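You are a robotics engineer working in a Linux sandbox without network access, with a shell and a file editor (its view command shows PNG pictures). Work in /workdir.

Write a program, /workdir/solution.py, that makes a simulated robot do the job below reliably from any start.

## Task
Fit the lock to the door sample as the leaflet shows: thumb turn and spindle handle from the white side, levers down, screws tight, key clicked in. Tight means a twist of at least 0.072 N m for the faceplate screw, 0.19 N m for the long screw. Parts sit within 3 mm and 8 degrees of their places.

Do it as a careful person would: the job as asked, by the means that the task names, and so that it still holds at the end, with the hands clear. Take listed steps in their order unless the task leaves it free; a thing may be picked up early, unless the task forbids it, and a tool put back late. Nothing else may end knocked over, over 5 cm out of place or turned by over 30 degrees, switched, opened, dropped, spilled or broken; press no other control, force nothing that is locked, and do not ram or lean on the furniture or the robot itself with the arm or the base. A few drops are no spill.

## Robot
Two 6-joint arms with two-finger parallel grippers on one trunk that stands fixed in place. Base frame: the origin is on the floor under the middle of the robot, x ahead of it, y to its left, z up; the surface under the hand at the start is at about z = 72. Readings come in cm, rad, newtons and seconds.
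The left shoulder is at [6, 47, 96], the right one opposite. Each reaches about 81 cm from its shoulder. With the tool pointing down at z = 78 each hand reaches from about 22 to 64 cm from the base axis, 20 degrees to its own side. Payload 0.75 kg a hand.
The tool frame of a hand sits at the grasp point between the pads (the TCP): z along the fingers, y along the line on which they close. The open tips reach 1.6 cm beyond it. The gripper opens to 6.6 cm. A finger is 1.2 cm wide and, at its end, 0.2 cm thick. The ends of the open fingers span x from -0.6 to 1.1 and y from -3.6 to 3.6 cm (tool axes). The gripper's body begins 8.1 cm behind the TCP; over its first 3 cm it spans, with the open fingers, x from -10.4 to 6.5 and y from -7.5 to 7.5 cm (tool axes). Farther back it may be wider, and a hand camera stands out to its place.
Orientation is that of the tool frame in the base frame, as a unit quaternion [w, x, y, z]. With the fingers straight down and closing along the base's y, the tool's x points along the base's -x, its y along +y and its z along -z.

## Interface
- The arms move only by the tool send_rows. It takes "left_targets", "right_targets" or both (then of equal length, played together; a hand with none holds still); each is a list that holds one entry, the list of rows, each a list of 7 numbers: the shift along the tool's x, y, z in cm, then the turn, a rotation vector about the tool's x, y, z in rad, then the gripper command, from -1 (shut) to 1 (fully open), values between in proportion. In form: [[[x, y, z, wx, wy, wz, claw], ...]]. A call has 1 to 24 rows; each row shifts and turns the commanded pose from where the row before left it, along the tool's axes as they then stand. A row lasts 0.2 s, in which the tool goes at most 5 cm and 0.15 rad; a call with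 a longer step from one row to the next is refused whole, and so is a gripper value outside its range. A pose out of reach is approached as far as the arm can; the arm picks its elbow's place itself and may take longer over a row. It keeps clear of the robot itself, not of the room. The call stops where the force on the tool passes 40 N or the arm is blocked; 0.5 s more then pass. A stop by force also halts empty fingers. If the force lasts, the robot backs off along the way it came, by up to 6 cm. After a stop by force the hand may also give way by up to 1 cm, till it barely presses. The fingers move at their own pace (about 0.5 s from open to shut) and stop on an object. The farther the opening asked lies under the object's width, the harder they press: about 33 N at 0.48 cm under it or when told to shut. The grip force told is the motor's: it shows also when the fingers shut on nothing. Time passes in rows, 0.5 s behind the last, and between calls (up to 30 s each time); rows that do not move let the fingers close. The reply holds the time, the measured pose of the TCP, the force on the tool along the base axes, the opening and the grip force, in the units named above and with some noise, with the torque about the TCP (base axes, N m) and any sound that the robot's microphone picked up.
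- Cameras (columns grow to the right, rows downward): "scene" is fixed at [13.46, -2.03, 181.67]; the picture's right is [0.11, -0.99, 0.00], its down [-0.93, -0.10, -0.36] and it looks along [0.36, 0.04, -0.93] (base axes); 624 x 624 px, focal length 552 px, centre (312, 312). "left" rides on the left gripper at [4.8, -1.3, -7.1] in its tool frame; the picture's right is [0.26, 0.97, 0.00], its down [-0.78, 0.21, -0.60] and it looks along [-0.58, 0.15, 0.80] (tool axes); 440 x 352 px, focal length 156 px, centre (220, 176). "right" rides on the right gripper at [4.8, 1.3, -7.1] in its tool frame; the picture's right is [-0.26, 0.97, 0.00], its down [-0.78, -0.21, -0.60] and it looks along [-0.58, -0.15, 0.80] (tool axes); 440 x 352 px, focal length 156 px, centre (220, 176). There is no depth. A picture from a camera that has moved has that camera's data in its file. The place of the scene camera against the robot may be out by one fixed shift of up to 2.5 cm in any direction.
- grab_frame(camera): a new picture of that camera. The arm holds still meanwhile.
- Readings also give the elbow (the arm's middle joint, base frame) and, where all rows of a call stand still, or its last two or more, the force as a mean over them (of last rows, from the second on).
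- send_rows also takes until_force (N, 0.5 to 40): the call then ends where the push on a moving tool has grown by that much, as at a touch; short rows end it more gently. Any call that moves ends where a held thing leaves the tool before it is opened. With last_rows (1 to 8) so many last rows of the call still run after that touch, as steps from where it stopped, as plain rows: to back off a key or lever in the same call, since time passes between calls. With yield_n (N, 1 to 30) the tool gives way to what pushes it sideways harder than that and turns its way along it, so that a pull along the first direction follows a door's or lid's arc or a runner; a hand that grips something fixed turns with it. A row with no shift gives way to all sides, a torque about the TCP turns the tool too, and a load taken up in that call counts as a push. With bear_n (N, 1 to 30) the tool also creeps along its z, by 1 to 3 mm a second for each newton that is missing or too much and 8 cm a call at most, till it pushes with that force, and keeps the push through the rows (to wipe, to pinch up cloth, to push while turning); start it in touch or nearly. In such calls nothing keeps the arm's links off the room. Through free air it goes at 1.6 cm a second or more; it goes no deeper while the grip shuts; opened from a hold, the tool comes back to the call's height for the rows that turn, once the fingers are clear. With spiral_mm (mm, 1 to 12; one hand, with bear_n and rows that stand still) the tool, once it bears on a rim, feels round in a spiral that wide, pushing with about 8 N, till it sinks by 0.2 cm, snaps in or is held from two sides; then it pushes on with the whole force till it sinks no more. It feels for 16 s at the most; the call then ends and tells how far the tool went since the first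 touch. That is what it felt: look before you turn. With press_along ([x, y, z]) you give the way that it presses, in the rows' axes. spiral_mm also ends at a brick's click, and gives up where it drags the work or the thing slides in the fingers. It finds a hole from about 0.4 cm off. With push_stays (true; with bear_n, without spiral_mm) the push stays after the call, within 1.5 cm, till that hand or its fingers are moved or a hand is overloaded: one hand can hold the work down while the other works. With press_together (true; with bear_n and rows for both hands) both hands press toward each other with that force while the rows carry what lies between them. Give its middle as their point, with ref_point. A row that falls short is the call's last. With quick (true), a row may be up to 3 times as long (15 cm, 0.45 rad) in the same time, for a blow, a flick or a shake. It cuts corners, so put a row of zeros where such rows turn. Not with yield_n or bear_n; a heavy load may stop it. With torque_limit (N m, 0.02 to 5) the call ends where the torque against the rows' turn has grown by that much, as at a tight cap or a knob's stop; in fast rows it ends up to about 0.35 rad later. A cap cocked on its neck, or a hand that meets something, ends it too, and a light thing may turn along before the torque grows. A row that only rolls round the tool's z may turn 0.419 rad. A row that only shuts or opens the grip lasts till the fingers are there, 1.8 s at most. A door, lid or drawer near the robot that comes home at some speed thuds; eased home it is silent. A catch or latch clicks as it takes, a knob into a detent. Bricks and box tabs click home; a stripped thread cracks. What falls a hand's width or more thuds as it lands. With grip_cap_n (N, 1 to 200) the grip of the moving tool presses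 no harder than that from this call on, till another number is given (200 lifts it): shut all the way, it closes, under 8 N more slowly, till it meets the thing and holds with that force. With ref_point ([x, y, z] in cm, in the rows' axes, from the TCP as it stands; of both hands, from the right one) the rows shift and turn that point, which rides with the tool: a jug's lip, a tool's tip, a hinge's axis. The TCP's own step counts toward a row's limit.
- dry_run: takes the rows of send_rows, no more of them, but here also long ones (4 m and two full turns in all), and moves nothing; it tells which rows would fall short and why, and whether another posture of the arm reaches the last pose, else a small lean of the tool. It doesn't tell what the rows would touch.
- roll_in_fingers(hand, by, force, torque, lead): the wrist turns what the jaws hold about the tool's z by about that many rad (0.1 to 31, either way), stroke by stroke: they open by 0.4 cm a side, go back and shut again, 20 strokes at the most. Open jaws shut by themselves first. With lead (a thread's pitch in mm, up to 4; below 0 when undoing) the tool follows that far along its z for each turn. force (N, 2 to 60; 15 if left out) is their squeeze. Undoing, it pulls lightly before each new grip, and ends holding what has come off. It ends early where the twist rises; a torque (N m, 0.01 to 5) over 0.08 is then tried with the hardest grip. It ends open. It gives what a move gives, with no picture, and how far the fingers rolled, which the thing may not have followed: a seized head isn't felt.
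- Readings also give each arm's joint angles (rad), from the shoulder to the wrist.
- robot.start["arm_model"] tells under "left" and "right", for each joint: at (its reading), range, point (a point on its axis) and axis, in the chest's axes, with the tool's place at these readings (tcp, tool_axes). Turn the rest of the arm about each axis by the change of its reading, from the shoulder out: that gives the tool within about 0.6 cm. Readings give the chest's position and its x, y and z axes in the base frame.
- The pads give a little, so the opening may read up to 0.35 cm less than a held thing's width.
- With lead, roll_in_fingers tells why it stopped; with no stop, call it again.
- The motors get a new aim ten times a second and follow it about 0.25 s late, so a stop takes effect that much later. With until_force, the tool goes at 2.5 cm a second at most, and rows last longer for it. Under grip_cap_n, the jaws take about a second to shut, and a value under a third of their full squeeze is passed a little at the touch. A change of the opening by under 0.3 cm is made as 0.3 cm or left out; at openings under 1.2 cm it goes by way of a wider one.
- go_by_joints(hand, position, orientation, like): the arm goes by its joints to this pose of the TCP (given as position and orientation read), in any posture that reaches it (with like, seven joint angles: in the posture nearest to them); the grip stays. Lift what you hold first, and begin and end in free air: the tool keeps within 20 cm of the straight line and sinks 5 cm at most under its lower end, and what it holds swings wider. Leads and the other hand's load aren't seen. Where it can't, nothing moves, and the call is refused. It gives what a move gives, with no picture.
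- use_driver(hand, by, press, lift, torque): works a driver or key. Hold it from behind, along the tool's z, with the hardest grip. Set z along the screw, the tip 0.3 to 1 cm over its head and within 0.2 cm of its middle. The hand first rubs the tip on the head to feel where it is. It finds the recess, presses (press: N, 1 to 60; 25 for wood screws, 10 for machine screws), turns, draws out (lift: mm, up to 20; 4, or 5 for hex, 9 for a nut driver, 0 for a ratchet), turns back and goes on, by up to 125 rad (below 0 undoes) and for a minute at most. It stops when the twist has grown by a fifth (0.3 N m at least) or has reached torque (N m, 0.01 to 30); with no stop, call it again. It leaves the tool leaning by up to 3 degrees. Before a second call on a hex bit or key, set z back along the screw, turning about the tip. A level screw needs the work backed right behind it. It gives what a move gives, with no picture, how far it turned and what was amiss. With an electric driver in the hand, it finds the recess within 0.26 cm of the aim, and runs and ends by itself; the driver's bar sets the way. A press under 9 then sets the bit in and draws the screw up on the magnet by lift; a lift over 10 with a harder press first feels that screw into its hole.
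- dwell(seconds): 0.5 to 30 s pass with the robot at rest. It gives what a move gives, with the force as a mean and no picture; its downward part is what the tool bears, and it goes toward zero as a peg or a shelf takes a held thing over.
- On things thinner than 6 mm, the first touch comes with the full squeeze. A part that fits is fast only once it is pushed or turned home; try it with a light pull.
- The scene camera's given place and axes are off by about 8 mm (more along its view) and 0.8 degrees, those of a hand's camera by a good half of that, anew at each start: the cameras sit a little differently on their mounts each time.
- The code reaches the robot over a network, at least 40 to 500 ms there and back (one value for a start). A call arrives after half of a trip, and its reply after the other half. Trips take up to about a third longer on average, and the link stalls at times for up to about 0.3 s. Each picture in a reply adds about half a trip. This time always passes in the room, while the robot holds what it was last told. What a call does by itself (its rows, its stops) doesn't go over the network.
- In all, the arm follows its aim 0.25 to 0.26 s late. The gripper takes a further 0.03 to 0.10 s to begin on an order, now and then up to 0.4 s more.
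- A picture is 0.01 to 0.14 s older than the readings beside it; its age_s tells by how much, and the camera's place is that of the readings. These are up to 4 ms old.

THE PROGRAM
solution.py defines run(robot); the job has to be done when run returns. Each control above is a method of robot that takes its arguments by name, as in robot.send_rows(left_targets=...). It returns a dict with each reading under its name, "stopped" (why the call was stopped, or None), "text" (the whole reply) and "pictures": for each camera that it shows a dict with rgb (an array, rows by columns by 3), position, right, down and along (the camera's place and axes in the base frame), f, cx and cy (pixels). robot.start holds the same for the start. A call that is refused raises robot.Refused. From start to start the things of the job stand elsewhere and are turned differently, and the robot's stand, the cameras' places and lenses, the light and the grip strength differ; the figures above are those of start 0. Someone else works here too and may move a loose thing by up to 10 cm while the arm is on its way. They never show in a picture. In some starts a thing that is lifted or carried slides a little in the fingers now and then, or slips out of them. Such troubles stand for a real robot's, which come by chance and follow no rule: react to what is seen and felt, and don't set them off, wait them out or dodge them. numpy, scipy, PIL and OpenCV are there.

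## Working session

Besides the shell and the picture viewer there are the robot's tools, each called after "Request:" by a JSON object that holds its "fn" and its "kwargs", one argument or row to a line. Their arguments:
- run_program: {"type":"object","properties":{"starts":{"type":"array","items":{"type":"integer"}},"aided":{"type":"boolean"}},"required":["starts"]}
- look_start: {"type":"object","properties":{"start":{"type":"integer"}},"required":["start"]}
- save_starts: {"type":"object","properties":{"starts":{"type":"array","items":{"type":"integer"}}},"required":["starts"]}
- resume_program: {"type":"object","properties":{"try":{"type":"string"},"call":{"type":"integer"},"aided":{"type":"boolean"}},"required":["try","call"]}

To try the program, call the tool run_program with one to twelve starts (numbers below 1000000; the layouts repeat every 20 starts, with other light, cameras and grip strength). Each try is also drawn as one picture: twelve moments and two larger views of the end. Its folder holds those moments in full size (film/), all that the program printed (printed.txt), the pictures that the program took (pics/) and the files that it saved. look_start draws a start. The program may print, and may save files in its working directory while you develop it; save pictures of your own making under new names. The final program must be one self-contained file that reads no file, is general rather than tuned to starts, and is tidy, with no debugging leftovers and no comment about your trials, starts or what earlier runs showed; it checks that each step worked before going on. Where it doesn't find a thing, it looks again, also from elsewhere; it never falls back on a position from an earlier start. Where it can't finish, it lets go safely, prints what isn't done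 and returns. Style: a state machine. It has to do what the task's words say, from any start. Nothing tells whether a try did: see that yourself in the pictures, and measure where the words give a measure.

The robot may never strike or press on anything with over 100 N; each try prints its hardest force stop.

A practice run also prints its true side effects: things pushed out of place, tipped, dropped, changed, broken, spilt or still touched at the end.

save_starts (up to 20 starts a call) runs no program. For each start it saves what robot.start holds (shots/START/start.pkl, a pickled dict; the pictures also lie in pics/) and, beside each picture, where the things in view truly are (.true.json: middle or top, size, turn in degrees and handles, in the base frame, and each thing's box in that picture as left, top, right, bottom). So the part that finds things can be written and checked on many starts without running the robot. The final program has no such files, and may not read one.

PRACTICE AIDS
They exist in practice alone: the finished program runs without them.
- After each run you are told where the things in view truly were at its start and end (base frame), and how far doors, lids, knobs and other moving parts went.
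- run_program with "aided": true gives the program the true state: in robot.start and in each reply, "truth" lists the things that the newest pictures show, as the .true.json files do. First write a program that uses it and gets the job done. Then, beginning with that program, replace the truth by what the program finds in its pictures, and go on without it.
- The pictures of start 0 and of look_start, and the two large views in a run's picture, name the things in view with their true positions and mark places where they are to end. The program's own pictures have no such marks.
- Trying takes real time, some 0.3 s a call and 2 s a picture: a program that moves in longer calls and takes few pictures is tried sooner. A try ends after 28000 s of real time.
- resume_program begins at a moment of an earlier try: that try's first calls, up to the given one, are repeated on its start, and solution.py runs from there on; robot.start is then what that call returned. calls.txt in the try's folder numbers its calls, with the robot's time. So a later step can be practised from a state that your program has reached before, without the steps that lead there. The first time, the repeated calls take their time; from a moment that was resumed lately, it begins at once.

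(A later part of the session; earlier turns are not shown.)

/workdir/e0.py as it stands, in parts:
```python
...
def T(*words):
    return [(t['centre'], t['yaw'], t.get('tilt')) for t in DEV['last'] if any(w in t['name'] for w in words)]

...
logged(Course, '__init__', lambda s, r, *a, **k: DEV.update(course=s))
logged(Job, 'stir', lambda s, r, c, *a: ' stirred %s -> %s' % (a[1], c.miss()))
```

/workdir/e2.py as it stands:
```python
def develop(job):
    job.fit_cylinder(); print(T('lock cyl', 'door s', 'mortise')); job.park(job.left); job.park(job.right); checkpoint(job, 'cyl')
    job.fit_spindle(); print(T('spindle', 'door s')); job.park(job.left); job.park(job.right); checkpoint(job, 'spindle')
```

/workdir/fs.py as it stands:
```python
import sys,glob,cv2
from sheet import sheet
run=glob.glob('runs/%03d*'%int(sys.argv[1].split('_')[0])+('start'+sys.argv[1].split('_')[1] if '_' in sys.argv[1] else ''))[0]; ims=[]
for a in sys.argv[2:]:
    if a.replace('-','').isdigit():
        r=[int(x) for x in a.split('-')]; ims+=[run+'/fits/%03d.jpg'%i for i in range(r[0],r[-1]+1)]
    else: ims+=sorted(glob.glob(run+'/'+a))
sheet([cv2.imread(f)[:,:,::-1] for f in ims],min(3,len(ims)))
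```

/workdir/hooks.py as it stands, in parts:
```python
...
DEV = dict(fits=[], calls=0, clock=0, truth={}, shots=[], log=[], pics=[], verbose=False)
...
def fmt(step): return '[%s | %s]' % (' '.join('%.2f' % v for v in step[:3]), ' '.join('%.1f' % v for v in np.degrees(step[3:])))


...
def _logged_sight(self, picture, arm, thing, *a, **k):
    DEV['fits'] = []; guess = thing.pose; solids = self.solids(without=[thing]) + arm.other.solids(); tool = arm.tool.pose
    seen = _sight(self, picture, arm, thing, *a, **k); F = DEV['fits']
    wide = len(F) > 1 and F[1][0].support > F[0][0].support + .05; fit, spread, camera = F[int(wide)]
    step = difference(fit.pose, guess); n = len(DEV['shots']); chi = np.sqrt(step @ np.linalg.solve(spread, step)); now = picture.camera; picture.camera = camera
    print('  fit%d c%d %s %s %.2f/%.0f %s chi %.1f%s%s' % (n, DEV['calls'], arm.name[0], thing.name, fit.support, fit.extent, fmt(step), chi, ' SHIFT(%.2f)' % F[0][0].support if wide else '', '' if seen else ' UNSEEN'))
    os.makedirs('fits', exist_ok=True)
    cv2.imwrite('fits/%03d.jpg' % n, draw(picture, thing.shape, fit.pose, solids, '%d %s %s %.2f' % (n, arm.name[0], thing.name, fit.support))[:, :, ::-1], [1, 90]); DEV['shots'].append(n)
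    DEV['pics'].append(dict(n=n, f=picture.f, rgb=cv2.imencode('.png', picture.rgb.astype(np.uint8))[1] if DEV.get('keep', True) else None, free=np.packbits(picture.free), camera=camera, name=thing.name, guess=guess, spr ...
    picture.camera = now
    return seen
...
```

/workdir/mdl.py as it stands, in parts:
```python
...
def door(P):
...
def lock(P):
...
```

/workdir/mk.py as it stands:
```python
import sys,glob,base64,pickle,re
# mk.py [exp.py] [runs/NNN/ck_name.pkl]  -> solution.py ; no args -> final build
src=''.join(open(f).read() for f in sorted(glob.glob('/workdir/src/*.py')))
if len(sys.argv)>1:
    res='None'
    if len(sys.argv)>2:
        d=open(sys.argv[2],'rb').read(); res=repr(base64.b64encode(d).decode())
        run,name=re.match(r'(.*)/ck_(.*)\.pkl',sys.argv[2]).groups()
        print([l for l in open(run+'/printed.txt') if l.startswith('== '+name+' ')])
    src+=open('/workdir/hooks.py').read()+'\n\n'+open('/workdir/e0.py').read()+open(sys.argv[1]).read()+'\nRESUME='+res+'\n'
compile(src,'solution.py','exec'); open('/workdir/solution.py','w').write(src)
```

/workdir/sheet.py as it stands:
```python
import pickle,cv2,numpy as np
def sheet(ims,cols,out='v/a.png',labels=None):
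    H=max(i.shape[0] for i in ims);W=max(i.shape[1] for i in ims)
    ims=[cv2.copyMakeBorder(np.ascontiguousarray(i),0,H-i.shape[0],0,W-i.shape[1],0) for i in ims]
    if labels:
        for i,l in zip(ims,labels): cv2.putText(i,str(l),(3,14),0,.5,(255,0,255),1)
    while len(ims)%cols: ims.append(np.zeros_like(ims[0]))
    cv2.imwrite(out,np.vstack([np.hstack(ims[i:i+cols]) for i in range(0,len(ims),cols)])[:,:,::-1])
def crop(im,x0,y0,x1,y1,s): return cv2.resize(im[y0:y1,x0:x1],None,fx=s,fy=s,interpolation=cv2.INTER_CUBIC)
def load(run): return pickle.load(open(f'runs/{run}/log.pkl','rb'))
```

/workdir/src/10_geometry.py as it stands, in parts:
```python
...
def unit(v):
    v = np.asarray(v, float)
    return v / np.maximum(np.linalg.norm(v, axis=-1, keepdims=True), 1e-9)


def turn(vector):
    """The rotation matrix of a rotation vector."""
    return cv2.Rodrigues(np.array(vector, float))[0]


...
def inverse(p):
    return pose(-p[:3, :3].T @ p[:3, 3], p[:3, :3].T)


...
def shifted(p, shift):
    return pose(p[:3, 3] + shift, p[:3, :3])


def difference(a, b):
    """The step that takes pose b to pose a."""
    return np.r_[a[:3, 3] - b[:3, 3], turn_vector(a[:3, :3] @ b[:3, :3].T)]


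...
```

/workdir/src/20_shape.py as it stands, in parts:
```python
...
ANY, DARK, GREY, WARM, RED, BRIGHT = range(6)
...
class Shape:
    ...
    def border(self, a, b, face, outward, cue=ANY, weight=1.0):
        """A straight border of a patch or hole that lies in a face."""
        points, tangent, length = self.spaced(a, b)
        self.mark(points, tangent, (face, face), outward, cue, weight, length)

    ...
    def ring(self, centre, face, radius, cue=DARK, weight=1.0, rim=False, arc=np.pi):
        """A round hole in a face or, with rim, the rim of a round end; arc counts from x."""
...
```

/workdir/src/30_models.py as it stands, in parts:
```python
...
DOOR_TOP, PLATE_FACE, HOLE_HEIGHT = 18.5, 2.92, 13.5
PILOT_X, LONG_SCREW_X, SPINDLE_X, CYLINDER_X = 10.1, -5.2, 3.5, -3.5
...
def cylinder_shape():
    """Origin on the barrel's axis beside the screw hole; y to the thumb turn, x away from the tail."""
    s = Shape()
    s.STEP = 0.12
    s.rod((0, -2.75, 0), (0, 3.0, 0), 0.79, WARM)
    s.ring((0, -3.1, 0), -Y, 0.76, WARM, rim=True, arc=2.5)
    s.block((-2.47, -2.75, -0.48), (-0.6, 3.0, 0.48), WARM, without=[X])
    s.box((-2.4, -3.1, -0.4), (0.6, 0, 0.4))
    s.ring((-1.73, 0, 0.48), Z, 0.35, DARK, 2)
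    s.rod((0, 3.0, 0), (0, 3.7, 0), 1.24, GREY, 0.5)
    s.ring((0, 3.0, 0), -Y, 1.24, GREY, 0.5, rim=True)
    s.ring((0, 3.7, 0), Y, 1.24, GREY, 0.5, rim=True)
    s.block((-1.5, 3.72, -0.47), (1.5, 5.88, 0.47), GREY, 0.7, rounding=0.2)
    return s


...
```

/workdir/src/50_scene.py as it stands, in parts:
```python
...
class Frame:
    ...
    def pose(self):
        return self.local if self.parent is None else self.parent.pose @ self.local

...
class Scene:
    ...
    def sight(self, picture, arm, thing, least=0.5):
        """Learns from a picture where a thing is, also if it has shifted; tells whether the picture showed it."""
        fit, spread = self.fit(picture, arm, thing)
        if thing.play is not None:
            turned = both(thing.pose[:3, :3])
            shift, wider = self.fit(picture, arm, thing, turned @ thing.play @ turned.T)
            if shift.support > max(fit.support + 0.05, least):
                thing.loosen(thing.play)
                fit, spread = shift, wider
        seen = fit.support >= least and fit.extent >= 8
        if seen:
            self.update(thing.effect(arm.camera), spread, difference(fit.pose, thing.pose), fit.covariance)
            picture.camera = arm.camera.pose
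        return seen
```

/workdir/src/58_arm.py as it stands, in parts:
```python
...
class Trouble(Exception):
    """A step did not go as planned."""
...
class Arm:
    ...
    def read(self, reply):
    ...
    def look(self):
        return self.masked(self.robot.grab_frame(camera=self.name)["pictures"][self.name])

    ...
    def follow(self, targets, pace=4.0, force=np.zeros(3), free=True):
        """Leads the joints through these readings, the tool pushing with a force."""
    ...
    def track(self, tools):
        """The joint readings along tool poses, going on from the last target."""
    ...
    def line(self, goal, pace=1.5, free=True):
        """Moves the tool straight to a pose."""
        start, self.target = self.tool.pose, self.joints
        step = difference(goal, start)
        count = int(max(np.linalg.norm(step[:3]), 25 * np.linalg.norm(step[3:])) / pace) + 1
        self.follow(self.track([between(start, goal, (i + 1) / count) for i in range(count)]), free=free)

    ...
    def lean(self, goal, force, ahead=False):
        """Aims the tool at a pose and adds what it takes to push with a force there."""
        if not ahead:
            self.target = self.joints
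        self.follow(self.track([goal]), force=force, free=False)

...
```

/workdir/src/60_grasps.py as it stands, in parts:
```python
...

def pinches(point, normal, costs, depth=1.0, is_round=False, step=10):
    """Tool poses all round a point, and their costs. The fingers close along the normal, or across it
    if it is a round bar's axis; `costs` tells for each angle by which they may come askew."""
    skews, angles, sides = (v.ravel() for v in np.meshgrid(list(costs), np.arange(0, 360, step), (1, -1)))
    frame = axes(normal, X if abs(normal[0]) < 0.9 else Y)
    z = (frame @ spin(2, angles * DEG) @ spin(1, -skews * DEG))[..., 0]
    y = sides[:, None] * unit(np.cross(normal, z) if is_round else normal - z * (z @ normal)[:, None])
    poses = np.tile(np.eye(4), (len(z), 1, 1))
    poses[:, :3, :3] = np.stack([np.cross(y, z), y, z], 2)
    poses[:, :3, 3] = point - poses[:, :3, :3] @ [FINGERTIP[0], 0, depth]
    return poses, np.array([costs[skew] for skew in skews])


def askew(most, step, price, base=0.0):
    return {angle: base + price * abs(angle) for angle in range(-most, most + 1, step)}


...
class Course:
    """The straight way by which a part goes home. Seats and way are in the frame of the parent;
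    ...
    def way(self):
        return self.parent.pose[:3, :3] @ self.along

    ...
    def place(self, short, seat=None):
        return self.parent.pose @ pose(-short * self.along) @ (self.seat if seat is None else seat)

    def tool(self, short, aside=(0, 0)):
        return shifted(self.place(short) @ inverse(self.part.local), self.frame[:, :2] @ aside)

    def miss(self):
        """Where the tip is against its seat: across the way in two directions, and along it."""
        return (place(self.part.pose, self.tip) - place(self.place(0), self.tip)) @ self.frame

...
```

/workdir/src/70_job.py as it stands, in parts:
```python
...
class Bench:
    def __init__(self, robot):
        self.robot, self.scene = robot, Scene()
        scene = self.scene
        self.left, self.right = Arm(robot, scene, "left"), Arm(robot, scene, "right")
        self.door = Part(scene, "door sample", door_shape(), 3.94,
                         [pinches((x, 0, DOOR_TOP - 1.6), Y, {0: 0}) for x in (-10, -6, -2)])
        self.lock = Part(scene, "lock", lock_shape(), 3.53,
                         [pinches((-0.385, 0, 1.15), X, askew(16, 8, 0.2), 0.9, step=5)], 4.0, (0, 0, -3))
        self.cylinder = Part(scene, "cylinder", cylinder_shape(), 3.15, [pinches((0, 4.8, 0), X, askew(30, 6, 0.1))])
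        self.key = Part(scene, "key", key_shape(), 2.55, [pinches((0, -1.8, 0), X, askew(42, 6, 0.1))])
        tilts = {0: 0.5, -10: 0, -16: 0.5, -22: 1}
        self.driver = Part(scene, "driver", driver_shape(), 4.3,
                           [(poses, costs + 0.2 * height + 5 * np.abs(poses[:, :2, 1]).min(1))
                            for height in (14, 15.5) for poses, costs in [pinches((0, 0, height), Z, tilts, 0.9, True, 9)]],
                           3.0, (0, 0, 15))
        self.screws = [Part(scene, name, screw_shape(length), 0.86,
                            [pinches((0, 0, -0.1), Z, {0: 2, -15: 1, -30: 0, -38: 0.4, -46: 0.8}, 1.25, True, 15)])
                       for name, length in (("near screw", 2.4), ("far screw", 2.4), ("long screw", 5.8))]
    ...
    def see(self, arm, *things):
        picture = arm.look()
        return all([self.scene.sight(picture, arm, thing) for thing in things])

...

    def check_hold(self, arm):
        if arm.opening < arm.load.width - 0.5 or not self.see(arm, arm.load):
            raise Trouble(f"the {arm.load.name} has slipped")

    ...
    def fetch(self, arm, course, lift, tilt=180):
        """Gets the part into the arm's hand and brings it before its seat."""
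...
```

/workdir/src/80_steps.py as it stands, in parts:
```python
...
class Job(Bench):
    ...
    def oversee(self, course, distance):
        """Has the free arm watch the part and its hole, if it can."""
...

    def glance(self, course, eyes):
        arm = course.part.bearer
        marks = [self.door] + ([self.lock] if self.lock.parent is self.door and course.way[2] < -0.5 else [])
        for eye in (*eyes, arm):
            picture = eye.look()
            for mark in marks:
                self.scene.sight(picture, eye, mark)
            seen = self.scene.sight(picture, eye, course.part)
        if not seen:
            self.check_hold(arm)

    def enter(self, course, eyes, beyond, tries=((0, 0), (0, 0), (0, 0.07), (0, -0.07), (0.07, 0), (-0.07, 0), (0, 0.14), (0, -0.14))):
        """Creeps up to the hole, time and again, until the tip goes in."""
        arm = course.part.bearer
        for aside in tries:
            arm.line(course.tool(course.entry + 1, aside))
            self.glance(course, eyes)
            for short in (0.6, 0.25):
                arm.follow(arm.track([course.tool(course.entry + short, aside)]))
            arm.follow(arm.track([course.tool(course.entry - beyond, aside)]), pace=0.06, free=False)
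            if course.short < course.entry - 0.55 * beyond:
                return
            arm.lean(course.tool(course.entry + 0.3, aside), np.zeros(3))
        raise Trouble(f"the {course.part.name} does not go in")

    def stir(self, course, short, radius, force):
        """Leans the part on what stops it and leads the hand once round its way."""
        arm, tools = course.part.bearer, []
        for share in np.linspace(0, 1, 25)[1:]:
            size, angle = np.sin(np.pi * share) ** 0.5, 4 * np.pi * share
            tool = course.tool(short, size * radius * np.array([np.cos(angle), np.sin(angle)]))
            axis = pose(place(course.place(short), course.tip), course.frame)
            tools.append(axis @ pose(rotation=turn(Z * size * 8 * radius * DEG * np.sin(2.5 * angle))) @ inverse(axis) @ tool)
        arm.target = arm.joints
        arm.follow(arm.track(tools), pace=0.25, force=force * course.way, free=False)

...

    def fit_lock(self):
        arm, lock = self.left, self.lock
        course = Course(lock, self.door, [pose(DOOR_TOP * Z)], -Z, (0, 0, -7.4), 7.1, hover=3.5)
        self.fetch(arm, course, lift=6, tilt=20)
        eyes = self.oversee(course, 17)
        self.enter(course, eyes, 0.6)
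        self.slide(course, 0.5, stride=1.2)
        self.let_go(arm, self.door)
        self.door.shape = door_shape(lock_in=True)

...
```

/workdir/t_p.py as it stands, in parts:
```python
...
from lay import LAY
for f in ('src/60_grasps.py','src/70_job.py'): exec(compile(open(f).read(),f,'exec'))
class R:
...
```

View /workdir/v/a.png

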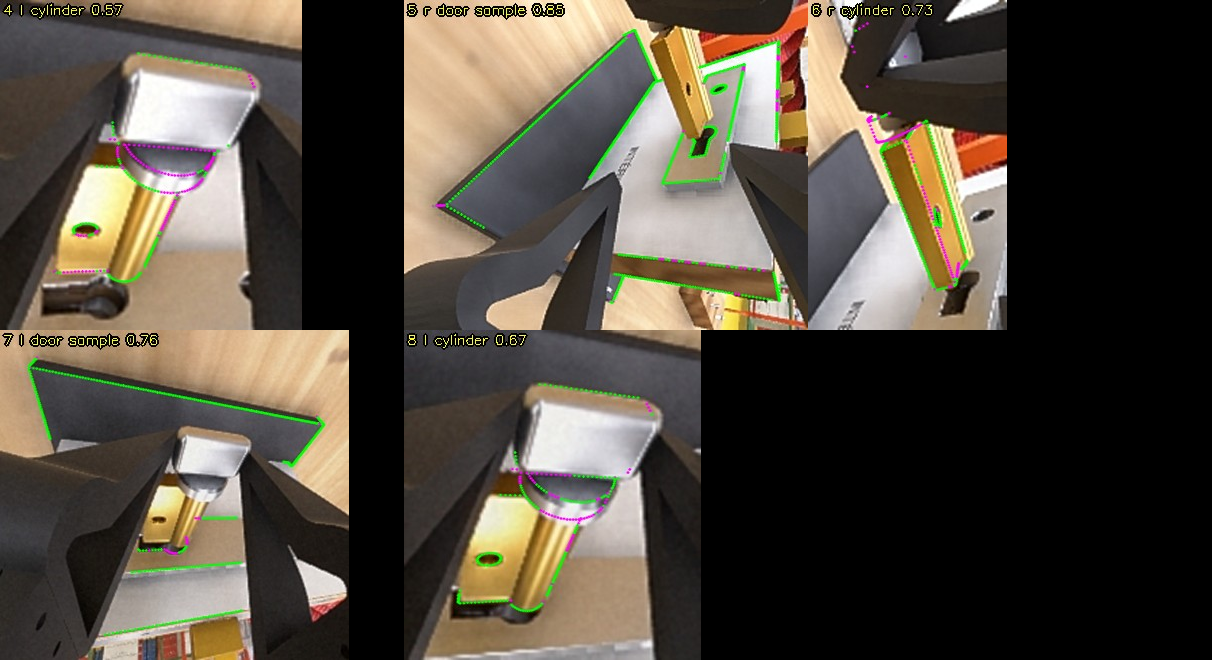

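```bash
cd /workdir && cat >> e0.py <<'E'
def quiet(arm, *words):
    arm.look(); return T(*words)
E
cat > e3.py <<'E'
def develop(job):
    arm = job.left; cyl = job.cylinder
    course = Course(cyl, job.door, [pose((CYLINDER_X, 0, HOLE_HEIGHT))], -Y, (-0.8, -3.1, 0), 6.02)
    job.fetch(arm, course, lift=3)
    eyes = job.oversee(course, 14); job.enter(course, eyes, 0.55)
    for f in (0, 0, 0, 0, 1, 1, 2, 2, 3, 3, 4, 4):
        goal = course.tool(max(course.short - .6, -.2)); arm.lean(goal, f * course.way)
        print(f, course.miss(), fmt(difference(arm.tool.pose, goal)), arm.force.round(0), ((arm.aim - arm.joints) * 1e3).round(0), quiet(eyes[0], 'lock cyl', 'door s'))
        if course.short < .4: break
    job.glance(course, eyes)
E
python3 mk.py e3.py runs/044_start13/ck_lock.pkl
```

```text
['== lock  call 87  t=172.0  cpu 12\n']
```

Request:
{"fn": "resume_program", "kwargs": {
  "try": "044_start13",
  "call": 87,
  "aided": true
}}

```text
start 13: the program ran to its end; ended at 295 s after 80 calls; force stops 0; side effects: wj cylinder is still touched; picture: runs/047_start13/film.png
truly, at the start (base frame, cm): mortise lock middle [55.0, 16.9, 77.5], turned -77.0 degrees; lock cylinder middle [58.9, 38.3, 74.5], turned 167.0 degrees; spindle handle middle [39.2, 31.4, 72.9], turned -8.0 degrees; socket handle middle [52.8, -22.2, 72.9], turned -16.0 degrees; door key middle [70.2, -19.8, 74.4], turned -86.0 degrees; faceplate screw middle [48.0, -34.1, 76.8], turned -104.0 degrees; faceplate screw middle [47.0, -38.0, 76.8], turned -104.0 degrees; long screw middle [46.1, -41.9, 75.4], turned -104.0 degrees; door sample middle [57.0, -5.0, 81.2], turned -90.0 degrees; screw stand middle [47.0, -38.0, 74.2], turned -104.0 degrees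; electric cross screwdriver middle [64.8, -35.8, 87.9], turned -71.0 degrees; lock holder middle [55.0, 16.9, 74.0], turned -77.0 degrees
truly, at the end (base frame, cm): mortise lock middle [53.0, -4.7, 87.7], turned -89.0 degrees; lock cylinder middle [49.0, 1.0, 85.6], turned 22.0 degrees; spindle handle middle [39.2, 31.4, 72.9], turned -8.0 degrees; socket handle middle [52.8, -22.2, 72.9], turned -16.0 degrees; door key middle [70.2, -19.8, 74.4], turned -86.0 degrees; faceplate screw middle [48.0, -34.1, 76.8], turned -104.0 degrees; faceplate screw middle [47.0, -38.0, 76.8], turned -104.0 degrees; long screw middle [46.1, -41.9, 75.4], turned -104.0 degrees; door sample middle [53.0, -4.6, 81.2], turned -89.0 degrees; lock holder middle [55.0, 16.9, 74.0], turned -76.0 degrees; key rest middle [70.2, -20.0, 73.0], turned -86.0 degrees; cylinder rest middle [58.6, 37.2, 73.0], turned -126.0 degrees; electric cross screwdriver middle [64.8, -35.8, 87.9], turned -71.0 degrees; way bar (green end pushed in: it drives in; red: o middle [64.4, -36.0, 82.8], slid to 0.5 (shut -0.5, open 0.5); leaflet middle [85.8, 27.4, 85.3], turned -95.0 degrees; screw stand middle [47.0, -38.0, 74.2], turned -104.0 degrees
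truly, parts that move: way bar (green end pushed in: it drives in; red: o slides from -5 (shut) to 5 (open) mm: 5 at the start, 5 to 5 on the way, 5 at the end
3 | 0.0 -0.1 -0.1] chi 0.9
  fit24 c137 l cylinder 0.67/86 [-0.31 -0.50 0.32 | -3.0 -7.5 -3.9] chi 2.4 SHIFT(0.37)
 enter [ 0.12 -0.05 -0.19] [ 0.09 -0.07  0.53] 2/80d
0 [ 0.22 -0.4  -5.45] [0.22 0.55 -0.29 | 0.8 0.4 -0.0] [-14.  18.  -2.] [ 10. -11.   6.  -3. -23.  15.] [([49.0, 2.6, 85.6], 19.0, 91), ([53.0, -4.6, 81.2], -89.0, 0)]
0 [ 0.15 -0.26 -5.43] [0.25 0.55 -0.11 | 1.1 0.5 -0.7] [ 5. -4. -3.] [  9. -49.  20.  -1. -42.  29.] [([49.0, 2.6, 85.7], 38.0, 93), ([53.0, -4.6, 81.2], -89.0, 0)]
0 [ 0.24 -0.41 -5.41] [0.27 0.56 -0.28 | 1.0 0.3 -0.2] [-2.  3. -5.] [  9. -45.  24.   0. -30.  18.] [([49.0, 2.6, 85.6], 16.0, 91), ([53.0, -4.6, 81.2], -89.0, 0)]
0 [ 0.23 -0.41 -5.41] [0.25 0.58 -0.28 | 1.0 0.3 -0.1] [-3.  4. -5.] [  9. -44.  21.   0. -29.  16.] [([49.0, 2.6, 85.6], 16.0, 91), ([53.0, -4.6, 81.2], -89.0, 0)]
1 [ 0.21 -0.33 -5.16] [0.14 0.35 -0.29 | 0.4 0.4 0.5] [ 4. -1. -4.] [ 17. -44.  20.  -2. -26.   2.] [([48.9, 2.3, 85.6], 17.0, 91), ([53.0, -4.6, 81.2], -89.0, 0)]
1 [ 0.11 -0.15 -5.01] [0.15 0.45 -0.11 | 0.3 0.4 -0.3] [-14.  20.  -3.] [ 19.   0. -11.  -9. -11.  12.] [([48.9, 2.2, 85.7], 34.0, 92), ([53.0, -4.6, 81.2], -89.0, 0)]
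2 [ 0.17 -0.25 -5.01] [0.22 0.57 -0.14 | 0.8 0.5 -0.4] [-12.  18.  -2.] [ 30.  -8.   3.  -1. -26.  21.] [([49.0, 2.2, 85.7], 32.0, 92), ([53.0, -4.6, 81.2], -89.0, 0)]
2 [ 0.12 -0.05 -4.88] [0.20 0.45 0.05 | 0.7 0.4 -0.6] [ 4.  1. -3.] [ 28. -43.  13.   4. -40.  25.] [([48.9, 2.0, 85.8], 52.0, 94), ([53.0, -4.6, 81.2], -89.0, 0)]
3 [ 0.23 -0.19 -4.69] [0.32 0.40 -0.14 | 0.4 0.3 -0.7] [-13.  22.  -2.] [ 40. -12.   9.   6. -31.  27.] [([49.0, 1.9, 85.7], 38.0, 93), ([53.0, -4.6, 81.2], -89.0, 0)]
3 [ 0.22 -0.21 -4.53] [0.26 0.43 -0.14 | 0.6 0.4 -0.3] [-13.  20.  -2.] [ 39. -15.  15.   1. -31.  20.] [([49.0, 1.7, 85.7], 39.0, 93), ([53.0, -4.6, 81.2], -89.0, 0)]
4 [ 0.26 -0.33 -4.11] [0.30 0.18 -0.29 | 0.3 0.3 -0.3] [-6. 14. -3.] [ 47. -29.  37.   4. -44.  18.] [([49.0, 1.3, 85.6], 22.0, 91), ([53.0, -4.6, 81.2], -89.0, 0)]
4 [ 0.27 -0.35 -3.86] [0.35 0.35 -0.28 | 0.5 0.5 -0.5] [-11.  20.  -3.] [ 50. -31.  42.   3. -43.  26.] [([49.0, 1.1, 85.6], 23.0, 91), ([53.0, -4.6, 81.2], -89.0, 0)]
  fit25 c166 r door sample 0.76/209 [-0.01 -0.01 -0.00 | 0.0 -0.0 -0.0] chi 0.9
  fit26 c166 r cylinder 0.75/82 [0.06 0.35 0.36 | 0.1 -4.8 0.6] chi 2.2 SHIFT(0.61)
  fit27 c167 l door sample 0.73/119 [0.15 -0.00 0.01 | 0.1 -0.3 -0.2] chi 2.3
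  fit28 c167 l cylinder 0.67/70 [-0.13 -0.18 -0.20 | 0.2 3.4 -1.5] chi 1.5 SHIFT(0.51)
cpu 19
```

```bash
cd /workdir && grep -v "door sample" runs/047_start13/printed.txt | head -32 | cut -c1-150; python3 fs.py 47 6 8 14 16 26 28
```

```text
  fit0 c89 l cylinder 0.68/154 [-0.10 -0.16 -0.15 | 0.0 0.1 0.1] chi 1.3
  fit1 c93 l cylinder 0.63/100 [-0.08 -0.03 -0.06 | -0.0 0.1 -0.0] chi 0.9
  fit2 c95 l cylinder 0.60/110 [-0.05 -0.01 -0.00 | -0.0 0.0 -0.0] chi 1.0
 took l cylinder w3.28 -75/74d q[ 0.   0.9  1.1  0.3  1.  -2.3]
  fit3 c99 l cylinder 0.59/75 [0.04 -0.03 0.01 | 1.0 0.9 -1.1] chi 1.3
  fit4 c102 l cylinder 0.61/76 [0.01 0.04 0.04 | -0.3 -0.2 -0.0] chi 1.5
  fit6 c106 r cylinder 0.70/108 [0.12 0.03 -0.45 | 0.6 9.1 1.2] chi 2.2 SHIFT(0.60)
  fit8 c107 l cylinder 0.68/78 [-0.11 -0.19 0.28 | -2.8 -7.6 -1.3] chi 1.5 SHIFT(0.38)
 enter [ 0.03  0.01 -0.27] [ 0.14 -0.02  0.3 ] -25/73d
  fit10 c113 r cylinder 0.70/106 [0.34 0.31 -0.27 | 2.8 6.2 3.9] chi 1.7 SHIFT(0.62)
  fit12 c114 l cylinder 0.66/83 [-0.34 -0.23 0.44 | -3.3 -5.9 -5.5] chi 1.9 SHIFT(0.32)
 enter [ 0.11 -0.05 -0.36] [ 0.31 -0.11  0.11] -22/73d
  fit14 c120 r cylinder 0.71/106 [0.35 0.23 -0.43 | 2.6 6.3 3.9] chi 1.7 SHIFT(0.65)
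  fit16 c121 l cylinder 0.65/82 [-0.32 -0.26 0.38 | -3.0 -6.6 -4.3] chi 1.7 SHIFT(0.35)
 enter [ 0.01  0.01 -0.29] [ 0.26 -0.13  0.25] -20/74d
  fit18 c128 r cylinder 0.73/110 [0.21 0.25 0.30 | -0.7 -3.9 2.9] chi 1.5 SHIFT(0.53)
  fit20 c129 l cylinder 0.65/85 [-0.27 -0.09 0.13 | -2.2 2.0 -3.2] chi 0.9 SHIFT(0.53)
 enter [-0.05 -0.06 -0.26] [ 0.23 -0.09  0.13] -12/76d
  fit22 c136 r cylinder 0.69/104 [0.30 0.15 -0.22 | -0.5 4.1 3.2] chi 1.4 SHIFT(0.57)
  fit24 c137 l cylinder 0.67/86 [-0.31 -0.50 0.32 | -3.0 -7.5 -3.9] chi 2.4 SHIFT(0.37)
 enter [ 0.12 -0.05 -0.19] [ 0.09 -0.07  0.53] 2/80d
0 [ 0.22 -0.4  -5.45] [0.22 0.55 -0.29 | 0.8 0.4 -0.0] [-14.  18.  -2.] [ 10. -11.   6.  -3. -23.  15.] [([49.0, 2.6, 85.6], 19.0, 91), ([53.0, -4.6, 
0 [ 0.15 -0.26 -5.43] [0.25 0.55 -0.11 | 1.1 0.5 -0.7] [ 5. -4. -3.] [  9. -49.  20.  -1. -42.  29.] [([49.0, 2.6, 85.7], 38.0, 93), ([53.0, -4.6, 81.
0 [ 0.24 -0.41 -5.41] [0.27 0.56 -0.28 | 1.0 0.3 -0.2] [-2.  3. -5.] [  9. -45.  24.   0. -30.  18.] [([49.0, 2.6, 85.6], 16.0, 91), ([53.0, -4.6, 81.
0 [ 0.23 -0.41 -5.41] [0.25 0.58 -0.28 | 1.0 0.3 -0.1] [-3.  4. -5.] [  9. -44.  21.   0. -29.  16.] [([49.0, 2.6, 85.6], 16.0, 91), ([53.0, -4.6, 81.
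1 [ 0.21 -0.33 -5.16] [0.14 0.35 -0.29 | 0.4 0.4 0.5] [ 4. -1. -4.] [ 17. -44.  20.  -2. -26.   2.] [([48.9, 2.3, 85.6], 17.0, 91), ([53.0, -4.6, 81.2
1 [ 0.11 -0.15 -5.01] [0.15 0.45 -0.11 | 0.3 0.4 -0.3] [-14.  20.  -3.] [ 19.   0. -11.  -9. -11.  12.] [([48.9, 2.2, 85.7], 34.0, 92), ([53.0, -4.6, 
2 [ 0.17 -0.25 -5.01] [0.22 0.57 -0.14 | 0.8 0.5 -0.4] [-12.  18.  -2.] [ 30.  -8.   3.  -1. -26.  21.] [([49.0, 2.2, 85.7], 32.0, 92), ([53.0, -4.6, 
2 [ 0.12 -0.05 -4.88] [0.20 0.45 0.05 | 0.7 0.4 -0.6] [ 4.  1. -3.] [ 28. -43.  13.   4. -40.  25.] [([48.9, 2.0, 85.8], 52.0, 94), ([53.0, -4.6, 81.2
3 [ 0.23 -0.19 -4.69] [0.32 0.40 -0.14 | 0.4 0.3 -0.7] [-13.  22.  -2.] [ 40. -12.   9.   6. -31.  27.] [([49.0, 1.9, 85.7], 38.0, 93), ([53.0, -4.6, 
3 [ 0.22 -0.21 -4.53] [0.26 0.43 -0.14 | 0.6 0.4 -0.3] [-13.  20.  -2.] [ 39. -15.  15.   1. -31.  20.] [([49.0, 1.7, 85.7], 39.0, 93), ([53.0, -4.6, 
4 [ 0.26 -0.33 -4.11] [0.30 0.18 -0.29 | 0.3 0.3 -0.3] [-6. 14. -3.] [ 47. -29.  37.   4. -44.  18.] [([49.0, 1.3, 85.6], 22.0, 91), ([53.0, -4.6, 81.
```

View /workdir/v/a.png

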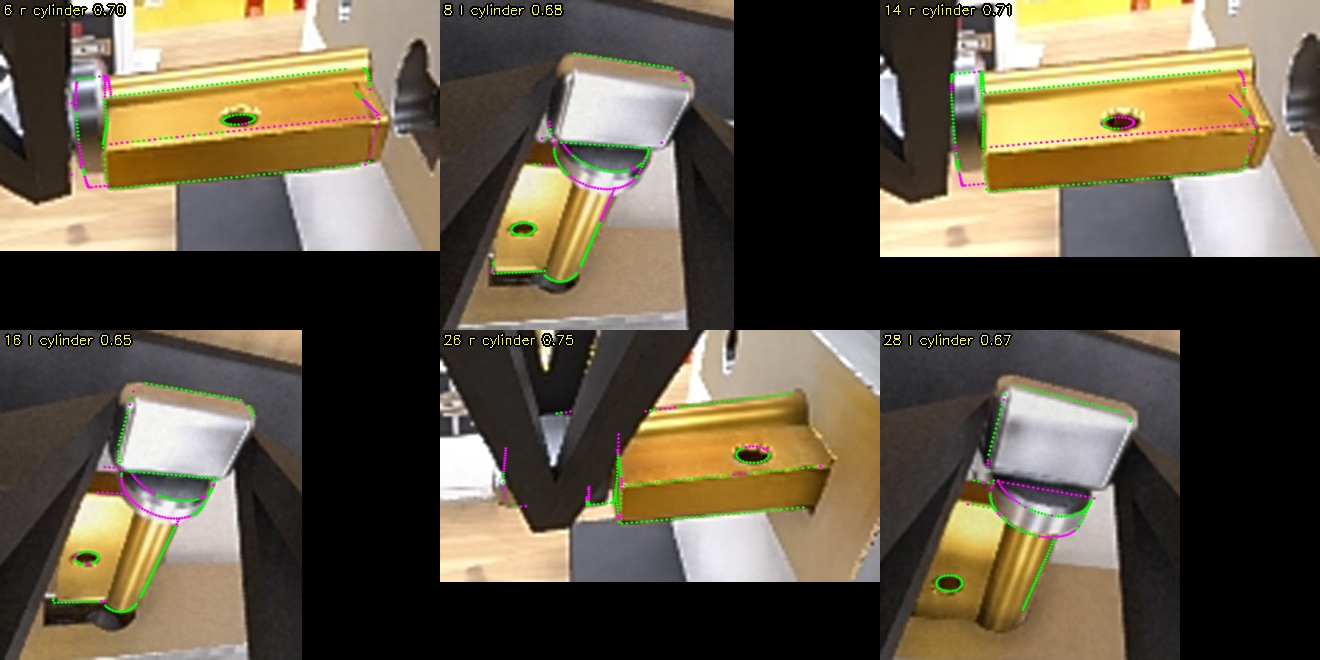

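```bash
cd /workdir
python3 - <<'E'
p='src/50_scene.py'; s=open(p).read()
s=s.replace("        if thing.play is not None:\n","        if thing.play is not None and thing.parent in (None, arm.tool):\n").replace("fit.support + 0.05","fit.support + 0.07")
open(p,'w').write(s)
p='hooks.py'; s=open(p).read(); s=s.replace("F[0][0].support + .05","F[0][0].support + .07"); open(p,'w').write(s)
p='src/30_models.py'; s=open(p).read()
s=s.replace('''    s.ring((-1.73, 0, 0.48), Z, 0.35, DARK, 2)
''','''    s.ring((-1.73, 0, 0.48), Z, 0.35, DARK, 2)
    s.border((-0.65, -2.75, 0.5), (-0.65, 3.0, 0.5), unit(Z - 0.5 * X), X, ANY, 0.7)
''')
open(p,'w').write(s)
p='src/60_grasps.py'; s=open(p).read()
s=s.replace("def pinches(point, normal, costs, depth=1.0, is_round=False, step=10):","def pinches(point, normal, costs, depth=1.0, is_round=False, step=10, favour=(0, 0, 0)):")
s=s.replace('''if it is a round bar's axis; `costs` tells for each angle by which they may come askew."""''','''if it is a round bar's axis; `costs` tells for each angle by which they may come askew.
    Those that point along `favour` cost less."""''')
s=s.replace("np.array([costs[skew] for skew in skews])","np.array([costs[skew] for skew in skews]) - z @ favour")
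open(p,'w').write(s)
p='src/70_job.py'; s=open(p).read()
s=s.replace('''3.15, [pinches((0, 4.8, 0), X, askew(30, 6, 0.1))])''','''3.15,
                             [pinches((0, 4.8, 0), X, askew(42, 6, 0.15), favour=-1.5 * Y)])''')
s=s.replace('''2.55, [pinches((0, -1.8, 0), X, askew(42, 6, 0.1))])''','''2.55, [pinches((0, -1.8, 0), X, askew(42, 6, 0.15), favour=1.5 * Y)])''')
open(p,'w').write(s)
p='src/80_steps.py'; s=open(p).read()
a=s.index("    def glance("); b=s.index("    def enter(")
s=s[:a]+'''    def glance(self, course, eyes):
        """The hand that bears the part, and those that watch, see how it stands to the door."""
        arm = course.part.bearer
        marks = [self.door] + ([self.lock] if self.lock.parent is self.door and course.way[2] < -0.5 else [])
        self.check_hold(arm, *marks)
        for eye in eyes:
            self.see(eye, *marks, course.part)

'''+s[b:]
a=s.index("    def stir("); b=s.index("    def fit_lock(")
s=s[:a]+'''    def stir(self, course, radius, force):
        """Leans the part on what stops it, leads it twice round its way and rocks it about that."""
        arm, tools = course.part.bearer, []
        axis = pose(place(course.part.pose, course.tip), course.frame)
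        for share in np.linspace(0, 1, 25)[1:]:
            size, angle = radius * np.sin(np.pi * share) ** 0.5, 4 * np.pi * share
            step = pose((size * np.cos(angle), size * np.sin(angle), 0.15), turn(Z * size * 0.2 * np.sin(1.5 * angle)))
            tools.append(axis @ step @ inverse(axis) @ arm.tool.pose)
        arm.target = arm.joints
        arm.follow(arm.track(tools), pace=0.6, force=force * course.way, free=False)

    def slide(self, course, near, limit=5.0, longest=0.8):
        """Slides a part that has gone in on to within `near` of its seat; the hole guides the hand."""
        arm, stride, force, radii = course.part.bearer, 0.3, 0.5, [0.25, 0.18, 0.25, 0.18, 0.12]
        while course.short > near:
            before = course.short
            arm.lean(shifted(arm.tool.pose, stride * course.way), force * course.way)
            gain = before - course.short
            if gain < 0.08 and force >= limit:
                if not radii:
                    raise Trouble(f"the {course.part.name} sticks")
                self.stir(course, radii.pop(), 0.5 * limit)
                force = 0.5 * limit
            force = np.clip(force + np.clip(1.5 - 2 * gain / stride, -1, 1.5), 0, limit)
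            stride = np.clip(1.3 * gain + 0.1, 0.1, min(longest, course.short + 0.2))

'''+s[b:]
s=s.replace("self.slide(course, 0.5, stride=1.2)","self.slide(course, 0.5, longest=1.2)")
open(p,'w').write(s)
p='src/70_job.py'; s=open(p).read()
s=s.replace('''    def check_hold(self, arm):
        if arm.opening < arm.load.width - 0.5 or not self.see(arm, arm.load):
            raise''','''    def check_hold(self, arm, *marks):
        """Sees how the load lies in the hand now, and where the marks are."""
        picture = arm.look()
        for mark in marks:
            self.scene.sight(picture, arm, mark)
        if arm.opening < arm.load.width - 0.5 or not self.scene.sight(picture, arm, arm.load):
            raise''')
open(p,'w').write(s)
p='e0.py'; s=open(p).read()
s=s.replace("' stirred %s -> %s' % (a[1], c.miss())","' stirred %s -> %s' % (a[0], c.miss())")
s+='''_lean2 = Arm.lean
def _l2(self, goal, force, ahead=False):
    _lean2(self, goal, force, ahead)
    if DEV.get('course') and self.load is DEV['course'].part: DEV.setdefault('trail', []).append('%.1f@%.0f' % (DEV['course'].short, np.linalg.norm(force)))
Arm.lean = _l2
_slide = Job.slide
def _s2(self, course, *a, **k):
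    DEV['trail'] = []
    try: _slide(self, course, *a, **k)
    finally: print(' slide', ' '.join(DEV['trail']), course.miss())
Job.slide = _s2
'''
open(p,'w').write(s)
E
python3 mk.py e2.py runs/044_start13/ck_lock.pkl
```

```text
['== lock  call 87  t=172.0  cpu 12\n']
```

Request:
{"fn": "resume_program", "kwargs": {
  "try": "044_start13",
  "call": 87,
  "aided": true
}}

```text
start 13: the program ran to its end; ended at 339 s after 86 calls; force stops 0; side effects: wj cylinder is still touched; picture: runs/048_start13/film.png
truly, at the start (base frame, cm): mortise lock middle [55.0, 16.9, 77.5], turned -77.0 degrees; lock cylinder middle [58.9, 38.3, 74.5], turned 167.0 degrees; spindle handle middle [39.2, 31.4, 72.9], turned -8.0 degrees; socket handle middle [52.8, -22.2, 72.9], turned -16.0 degrees; door key middle [70.2, -19.8, 74.4], turned -86.0 degrees; faceplate screw middle [48.0, -34.1, 76.8], turned -104.0 degrees; faceplate screw middle [47.0, -38.0, 76.8], turned -104.0 degrees; long screw middle [46.1, -41.9, 75.4], turned -104.0 degrees; door sample middle [57.0, -5.0, 81.2], turned -90.0 degrees; screw stand middle [47.0, -38.0, 74.2], turned -104.0 degrees; electric cross screwdriver middle [64.8, -35.8, 87.9], turned -71.0 degrees; lock holder middle [55.0, 16.9, 74.0], turned -77.0 degrees
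truly, at the end (base frame, cm): mortise lock middle [53.0, -4.7, 87.7], turned -89.0 degrees; lock cylinder middle [48.8, 2.9, 85.2], turned 5.0 degrees; spindle handle middle [39.2, 31.4, 72.9], turned -8.0 degrees; socket handle middle [52.8, -22.2, 72.9], turned -16.0 degrees; door key middle [70.2, -19.8, 74.4], turned -86.0 degrees; faceplate screw middle [48.0, -34.1, 76.8], turned -104.0 degrees; faceplate screw middle [47.0, -38.0, 76.8], turned -104.0 degrees; long screw middle [46.1, -41.9, 75.4], turned -104.0 degrees; door sample middle [53.0, -4.6, 81.2], turned -89.0 degrees; lock holder middle [55.0, 16.9, 74.0], turned -76.0 degrees; cylinder rest middle [58.6, 37.2, 73.0], turned -126.0 degrees; key rest middle [70.2, -20.0, 73.0], turned -86.0 degrees; screw stand middle [47.0, -38.0, 74.2], turned -104.0 degrees; leaflet middle [85.8, 27.4, 85.3], turned -95.0 degrees; electric cross screwdriver middle [64.8, -35.8, 87.9], turned -71.0 degrees; way bar (green end pushed in: it drives in; red: o middle [64.4, -36.0, 82.8], slid to 0.5 (shut -0.5, open 0.5)
truly, parts that move: way bar (green end pushed in: it drives in; red: o slides from -5 (shut) to 5 (open) mm: 5 at the start, 5 to 5 on the way, 5 at the end
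31 -0.28] [ 0.24 -0.46  0.04] -25/79d
  fit13 c126 l door sample 0.74/121 [0.06 -0.01 0.02 | 0.0 0.0 0.0] chi 0.8
  fit14 c126 l cylinder 0.64/89 [-0.01 0.01 -0.01 | 0.0 0.2 -0.0] chi 0.5
  fit15 c127 r door sample 0.83/257 [-0.00 -0.00 -0.00 | -0.0 0.0 -0.0] chi 0.2
  fit16 c127 r cylinder 0.68/105 [0.01 -0.01 0.04 | 0.1 -0.3 0.0] chi 1.2
 enter [ 0.    0.11 -0.35] [ 0.09 -0.1   0.15] -26/79d
  fit17 c134 l door sample 0.75/114 [0.01 -0.02 -0.04 | 0.0 0.0 -0.1] chi 0.8
  fit18 c134 l cylinder 0.66/92 [-0.05 0.01 0.14 | -1.9 0.5 -0.8] chi 0.3 SHIFT(0.53)
  fit19 c135 r door sample 0.82/257 [-0.00 -0.00 -0.01 | -0.0 0.0 -0.0] chi 0.4
  fit20 c135 r cylinder 0.68/107 [-0.00 -0.02 0.03 | -0.3 -1.6 0.2] chi 1.5
 enter [ 0.03 -0.01 -0.23] [ 0.24 -0.16  0.  ] -15/80d
  fit21 c142 l door sample 0.80/119 [0.04 -0.05 -0.00 | 0.0 -0.0 -0.0] chi 0.9
  fit22 c142 l cylinder 0.66/92 [0.00 0.00 -0.01 | 0.0 0.2 0.1] chi 0.5
  fit23 c143 r door sample 0.83/257 [-0.00 -0.00 -0.00 | -0.0 0.0 -0.0] chi 0.4
  fit24 c143 r cylinder 0.70/104 [-0.00 -0.02 0.00 | 0.0 -0.3 0.0] chi 0.7
 enter [ 0.03  0.04 -0.3 ] [ 0.24 -0.27  0.05] -16/80d
  fit25 c150 l door sample 0.77/120 [0.04 -0.01 -0.03 | 0.0 -0.0 -0.0] chi 0.8
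  fit26 c150 l cylinder 0.65/94 [-0.05 0.01 0.16 | -2.3 0.4 -0.7] chi 0.3 SHIFT(0.54)
  fit27 c151 r door sample 0.82/252 [-0.00 -0.00 -0.01 | -0.0 0.0 -0.0] chi 0.5
  fit28 c151 r cylinder 0.66/107 [0.00 -0.03 0.00 | 0.1 -1.1 0.2] chi 1.3
 enter [-0.13 -0.02 -0.22] [ 0.34 -0.23  0.05] -2/81d
  fit29 c158 l door sample 0.80/117 [0.01 -0.03 -0.04 | 0.0 0.0 -0.0] chi 0.8
  fit30 c158 l cylinder 0.66/92 [0.00 0.01 0.00 | -0.1 0.1 0.0] chi 0.4
  fit31 c159 r door sample 0.82/255 [-0.00 -0.00 -0.01 | -0.0 0.0 -0.0] chi 0.5
  fit32 c159 r cylinder 0.68/104 [-0.00 -0.02 0.01 | 0.0 -0.4 0.1] chi 0.8
 enter [ 0.03  0.31 -0.15] [0.25 0.05 0.05] -3/81d
  fit33 c166 l door sample 0.77/118 [0.04 -0.03 -0.02 | 0.0 0.0 -0.0] chi 0.9
  fit34 c166 l cylinder 0.67/98 [-0.05 0.02 0.23 | -3.4 0.5 -0.9] chi 0.6 SHIFT(0.46)
  fit35 c167 r door sample 0.82/254 [-0.00 -0.00 -0.01 | -0.0 0.0 -0.0] chi 0.5
  fit36 c167 r cylinder 0.67/106 [-0.01 -0.03 0.03 | 0.1 -1.5 0.2] chi 1.6
 enter [ 0.07 -0.12 -0.22] [ 0.58 -0.37  0.04] 20/82u
Traceback (most recent call last):
  File "solution.py", line 1785, in run
  File "solution.py", line 1866, in develop
  File "solution.py", line 1675, in fit_cylinder
  File "solution.py", line 1625, in enter
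<run_path>.Trouble: the cylinder does not go in
cpu 20
```

```bash
cd /workdir && grep -v "door sample" runs/048_start13/printed.txt | head -14 | cut -c1-150; python3 fs.py 48 3 6 8 10 34 36
```

```text
  fit0 c89 l cylinder 0.72/180 [-0.13 -0.15 -0.17 | 0.1 0.1 0.1] chi 1.5
  fit1 c93 l cylinder 0.63/109 [-0.06 -0.02 -0.06 | -0.0 0.0 -0.0] chi 0.8
  fit2 c95 l cylinder 0.65/118 [-0.05 -0.00 0.00 | -0.0 -0.0 -0.1] chi 1.0
 took l cylinder w3.24 -76/75d q[ 0.   0.9  1.2  0.2  1.  -2.3]
  fit3 c103 l cylinder 0.63/86 [-0.06 0.02 0.00 | 0.6 1.4 0.1] chi 0.8
  fit4 c106 l cylinder 0.64/87 [-0.00 0.05 0.05 | -0.3 0.0 0.0] chi 1.6
  fit6 c110 l cylinder 0.64/87 [-0.00 0.01 0.02 | -0.1 0.0 -0.0] chi 0.8
  fit8 c111 r cylinder 0.61/108 [0.02 -0.01 0.05 | 0.1 -0.6 0.1] chi 1.4
 enter [-0.09 -0.05 -0.38] [ 0.17 -0.12  0.13] -32/76d
  fit10 c118 l cylinder 0.67/89 [-0.07 0.02 0.23 | -2.8 -0.3 -0.9] chi 0.4 SHIFT(0.49)
  fit12 c119 r cylinder 0.63/109 [0.00 -0.02 0.04 | 0.0 -1.4 0.2] chi 1.5
 enter [-0.16 -0.31 -0.28] [ 0.24 -0.46  0.04] -25/79d
  fit14 c126 l cylinder 0.64/89 [-0.01 0.01 -0.01 | 0.0 0.2 -0.0] chi 0.5
  fit16 c127 r cylinder 0.68/105 [0.01 -0.01 0.04 | 0.1 -0.3 0.0] chi 1.2
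```

View /workdir/v/a.png

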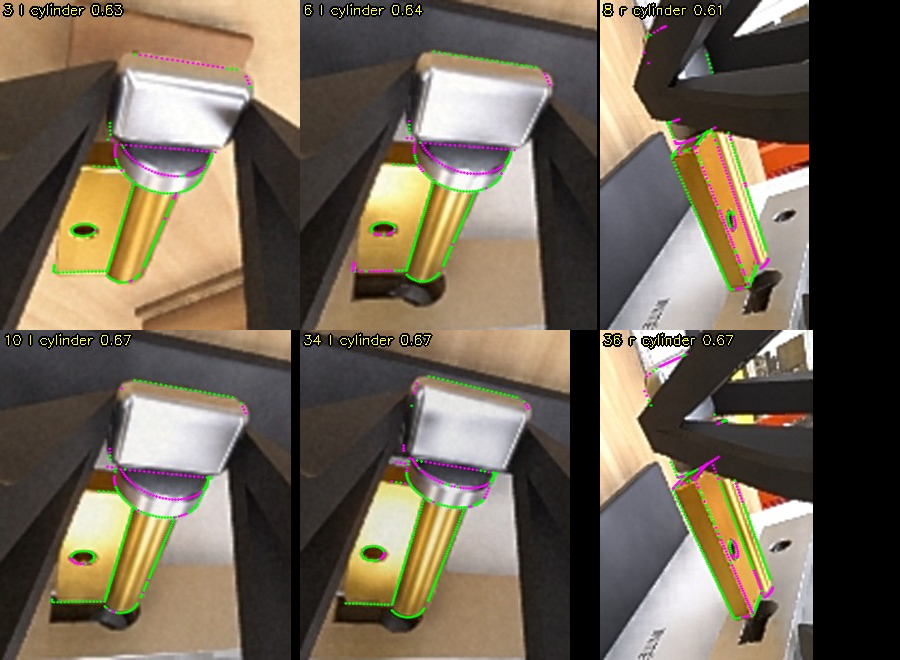

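```bash
cd /workdir && cat > e3.py <<'E'
def develop(job):
    arm = job.left; cyl = job.cylinder
    course = Course(cyl, job.door, [pose((CYLINDER_X, 0, HOLE_HEIGHT))], -Y, (-0.8, -3.1, 0), 6.02)
    job.fetch(arm, course, lift=3); print(arm.joints)
    DEV['verbose'] = True
    for k in range(5):
        for h in (3, 2.6, 2.25, 1.45):
            if h == 3: arm.line(course.tool(6 + h))
            else: arm.follow(arm.track([course.tool(6 + h)]), pace=.11 if h < 2 else 4)
            if h < 2.5: print(course.miss()[:2], arm.friction.sag * 1e3, arm.friction.drag * 1e3)
E
python3 mk.py e3.py runs/044_start13/ck_lock.pkl
```

```text
['== lock  call 87  t=172.0  cpu 12\n']
```

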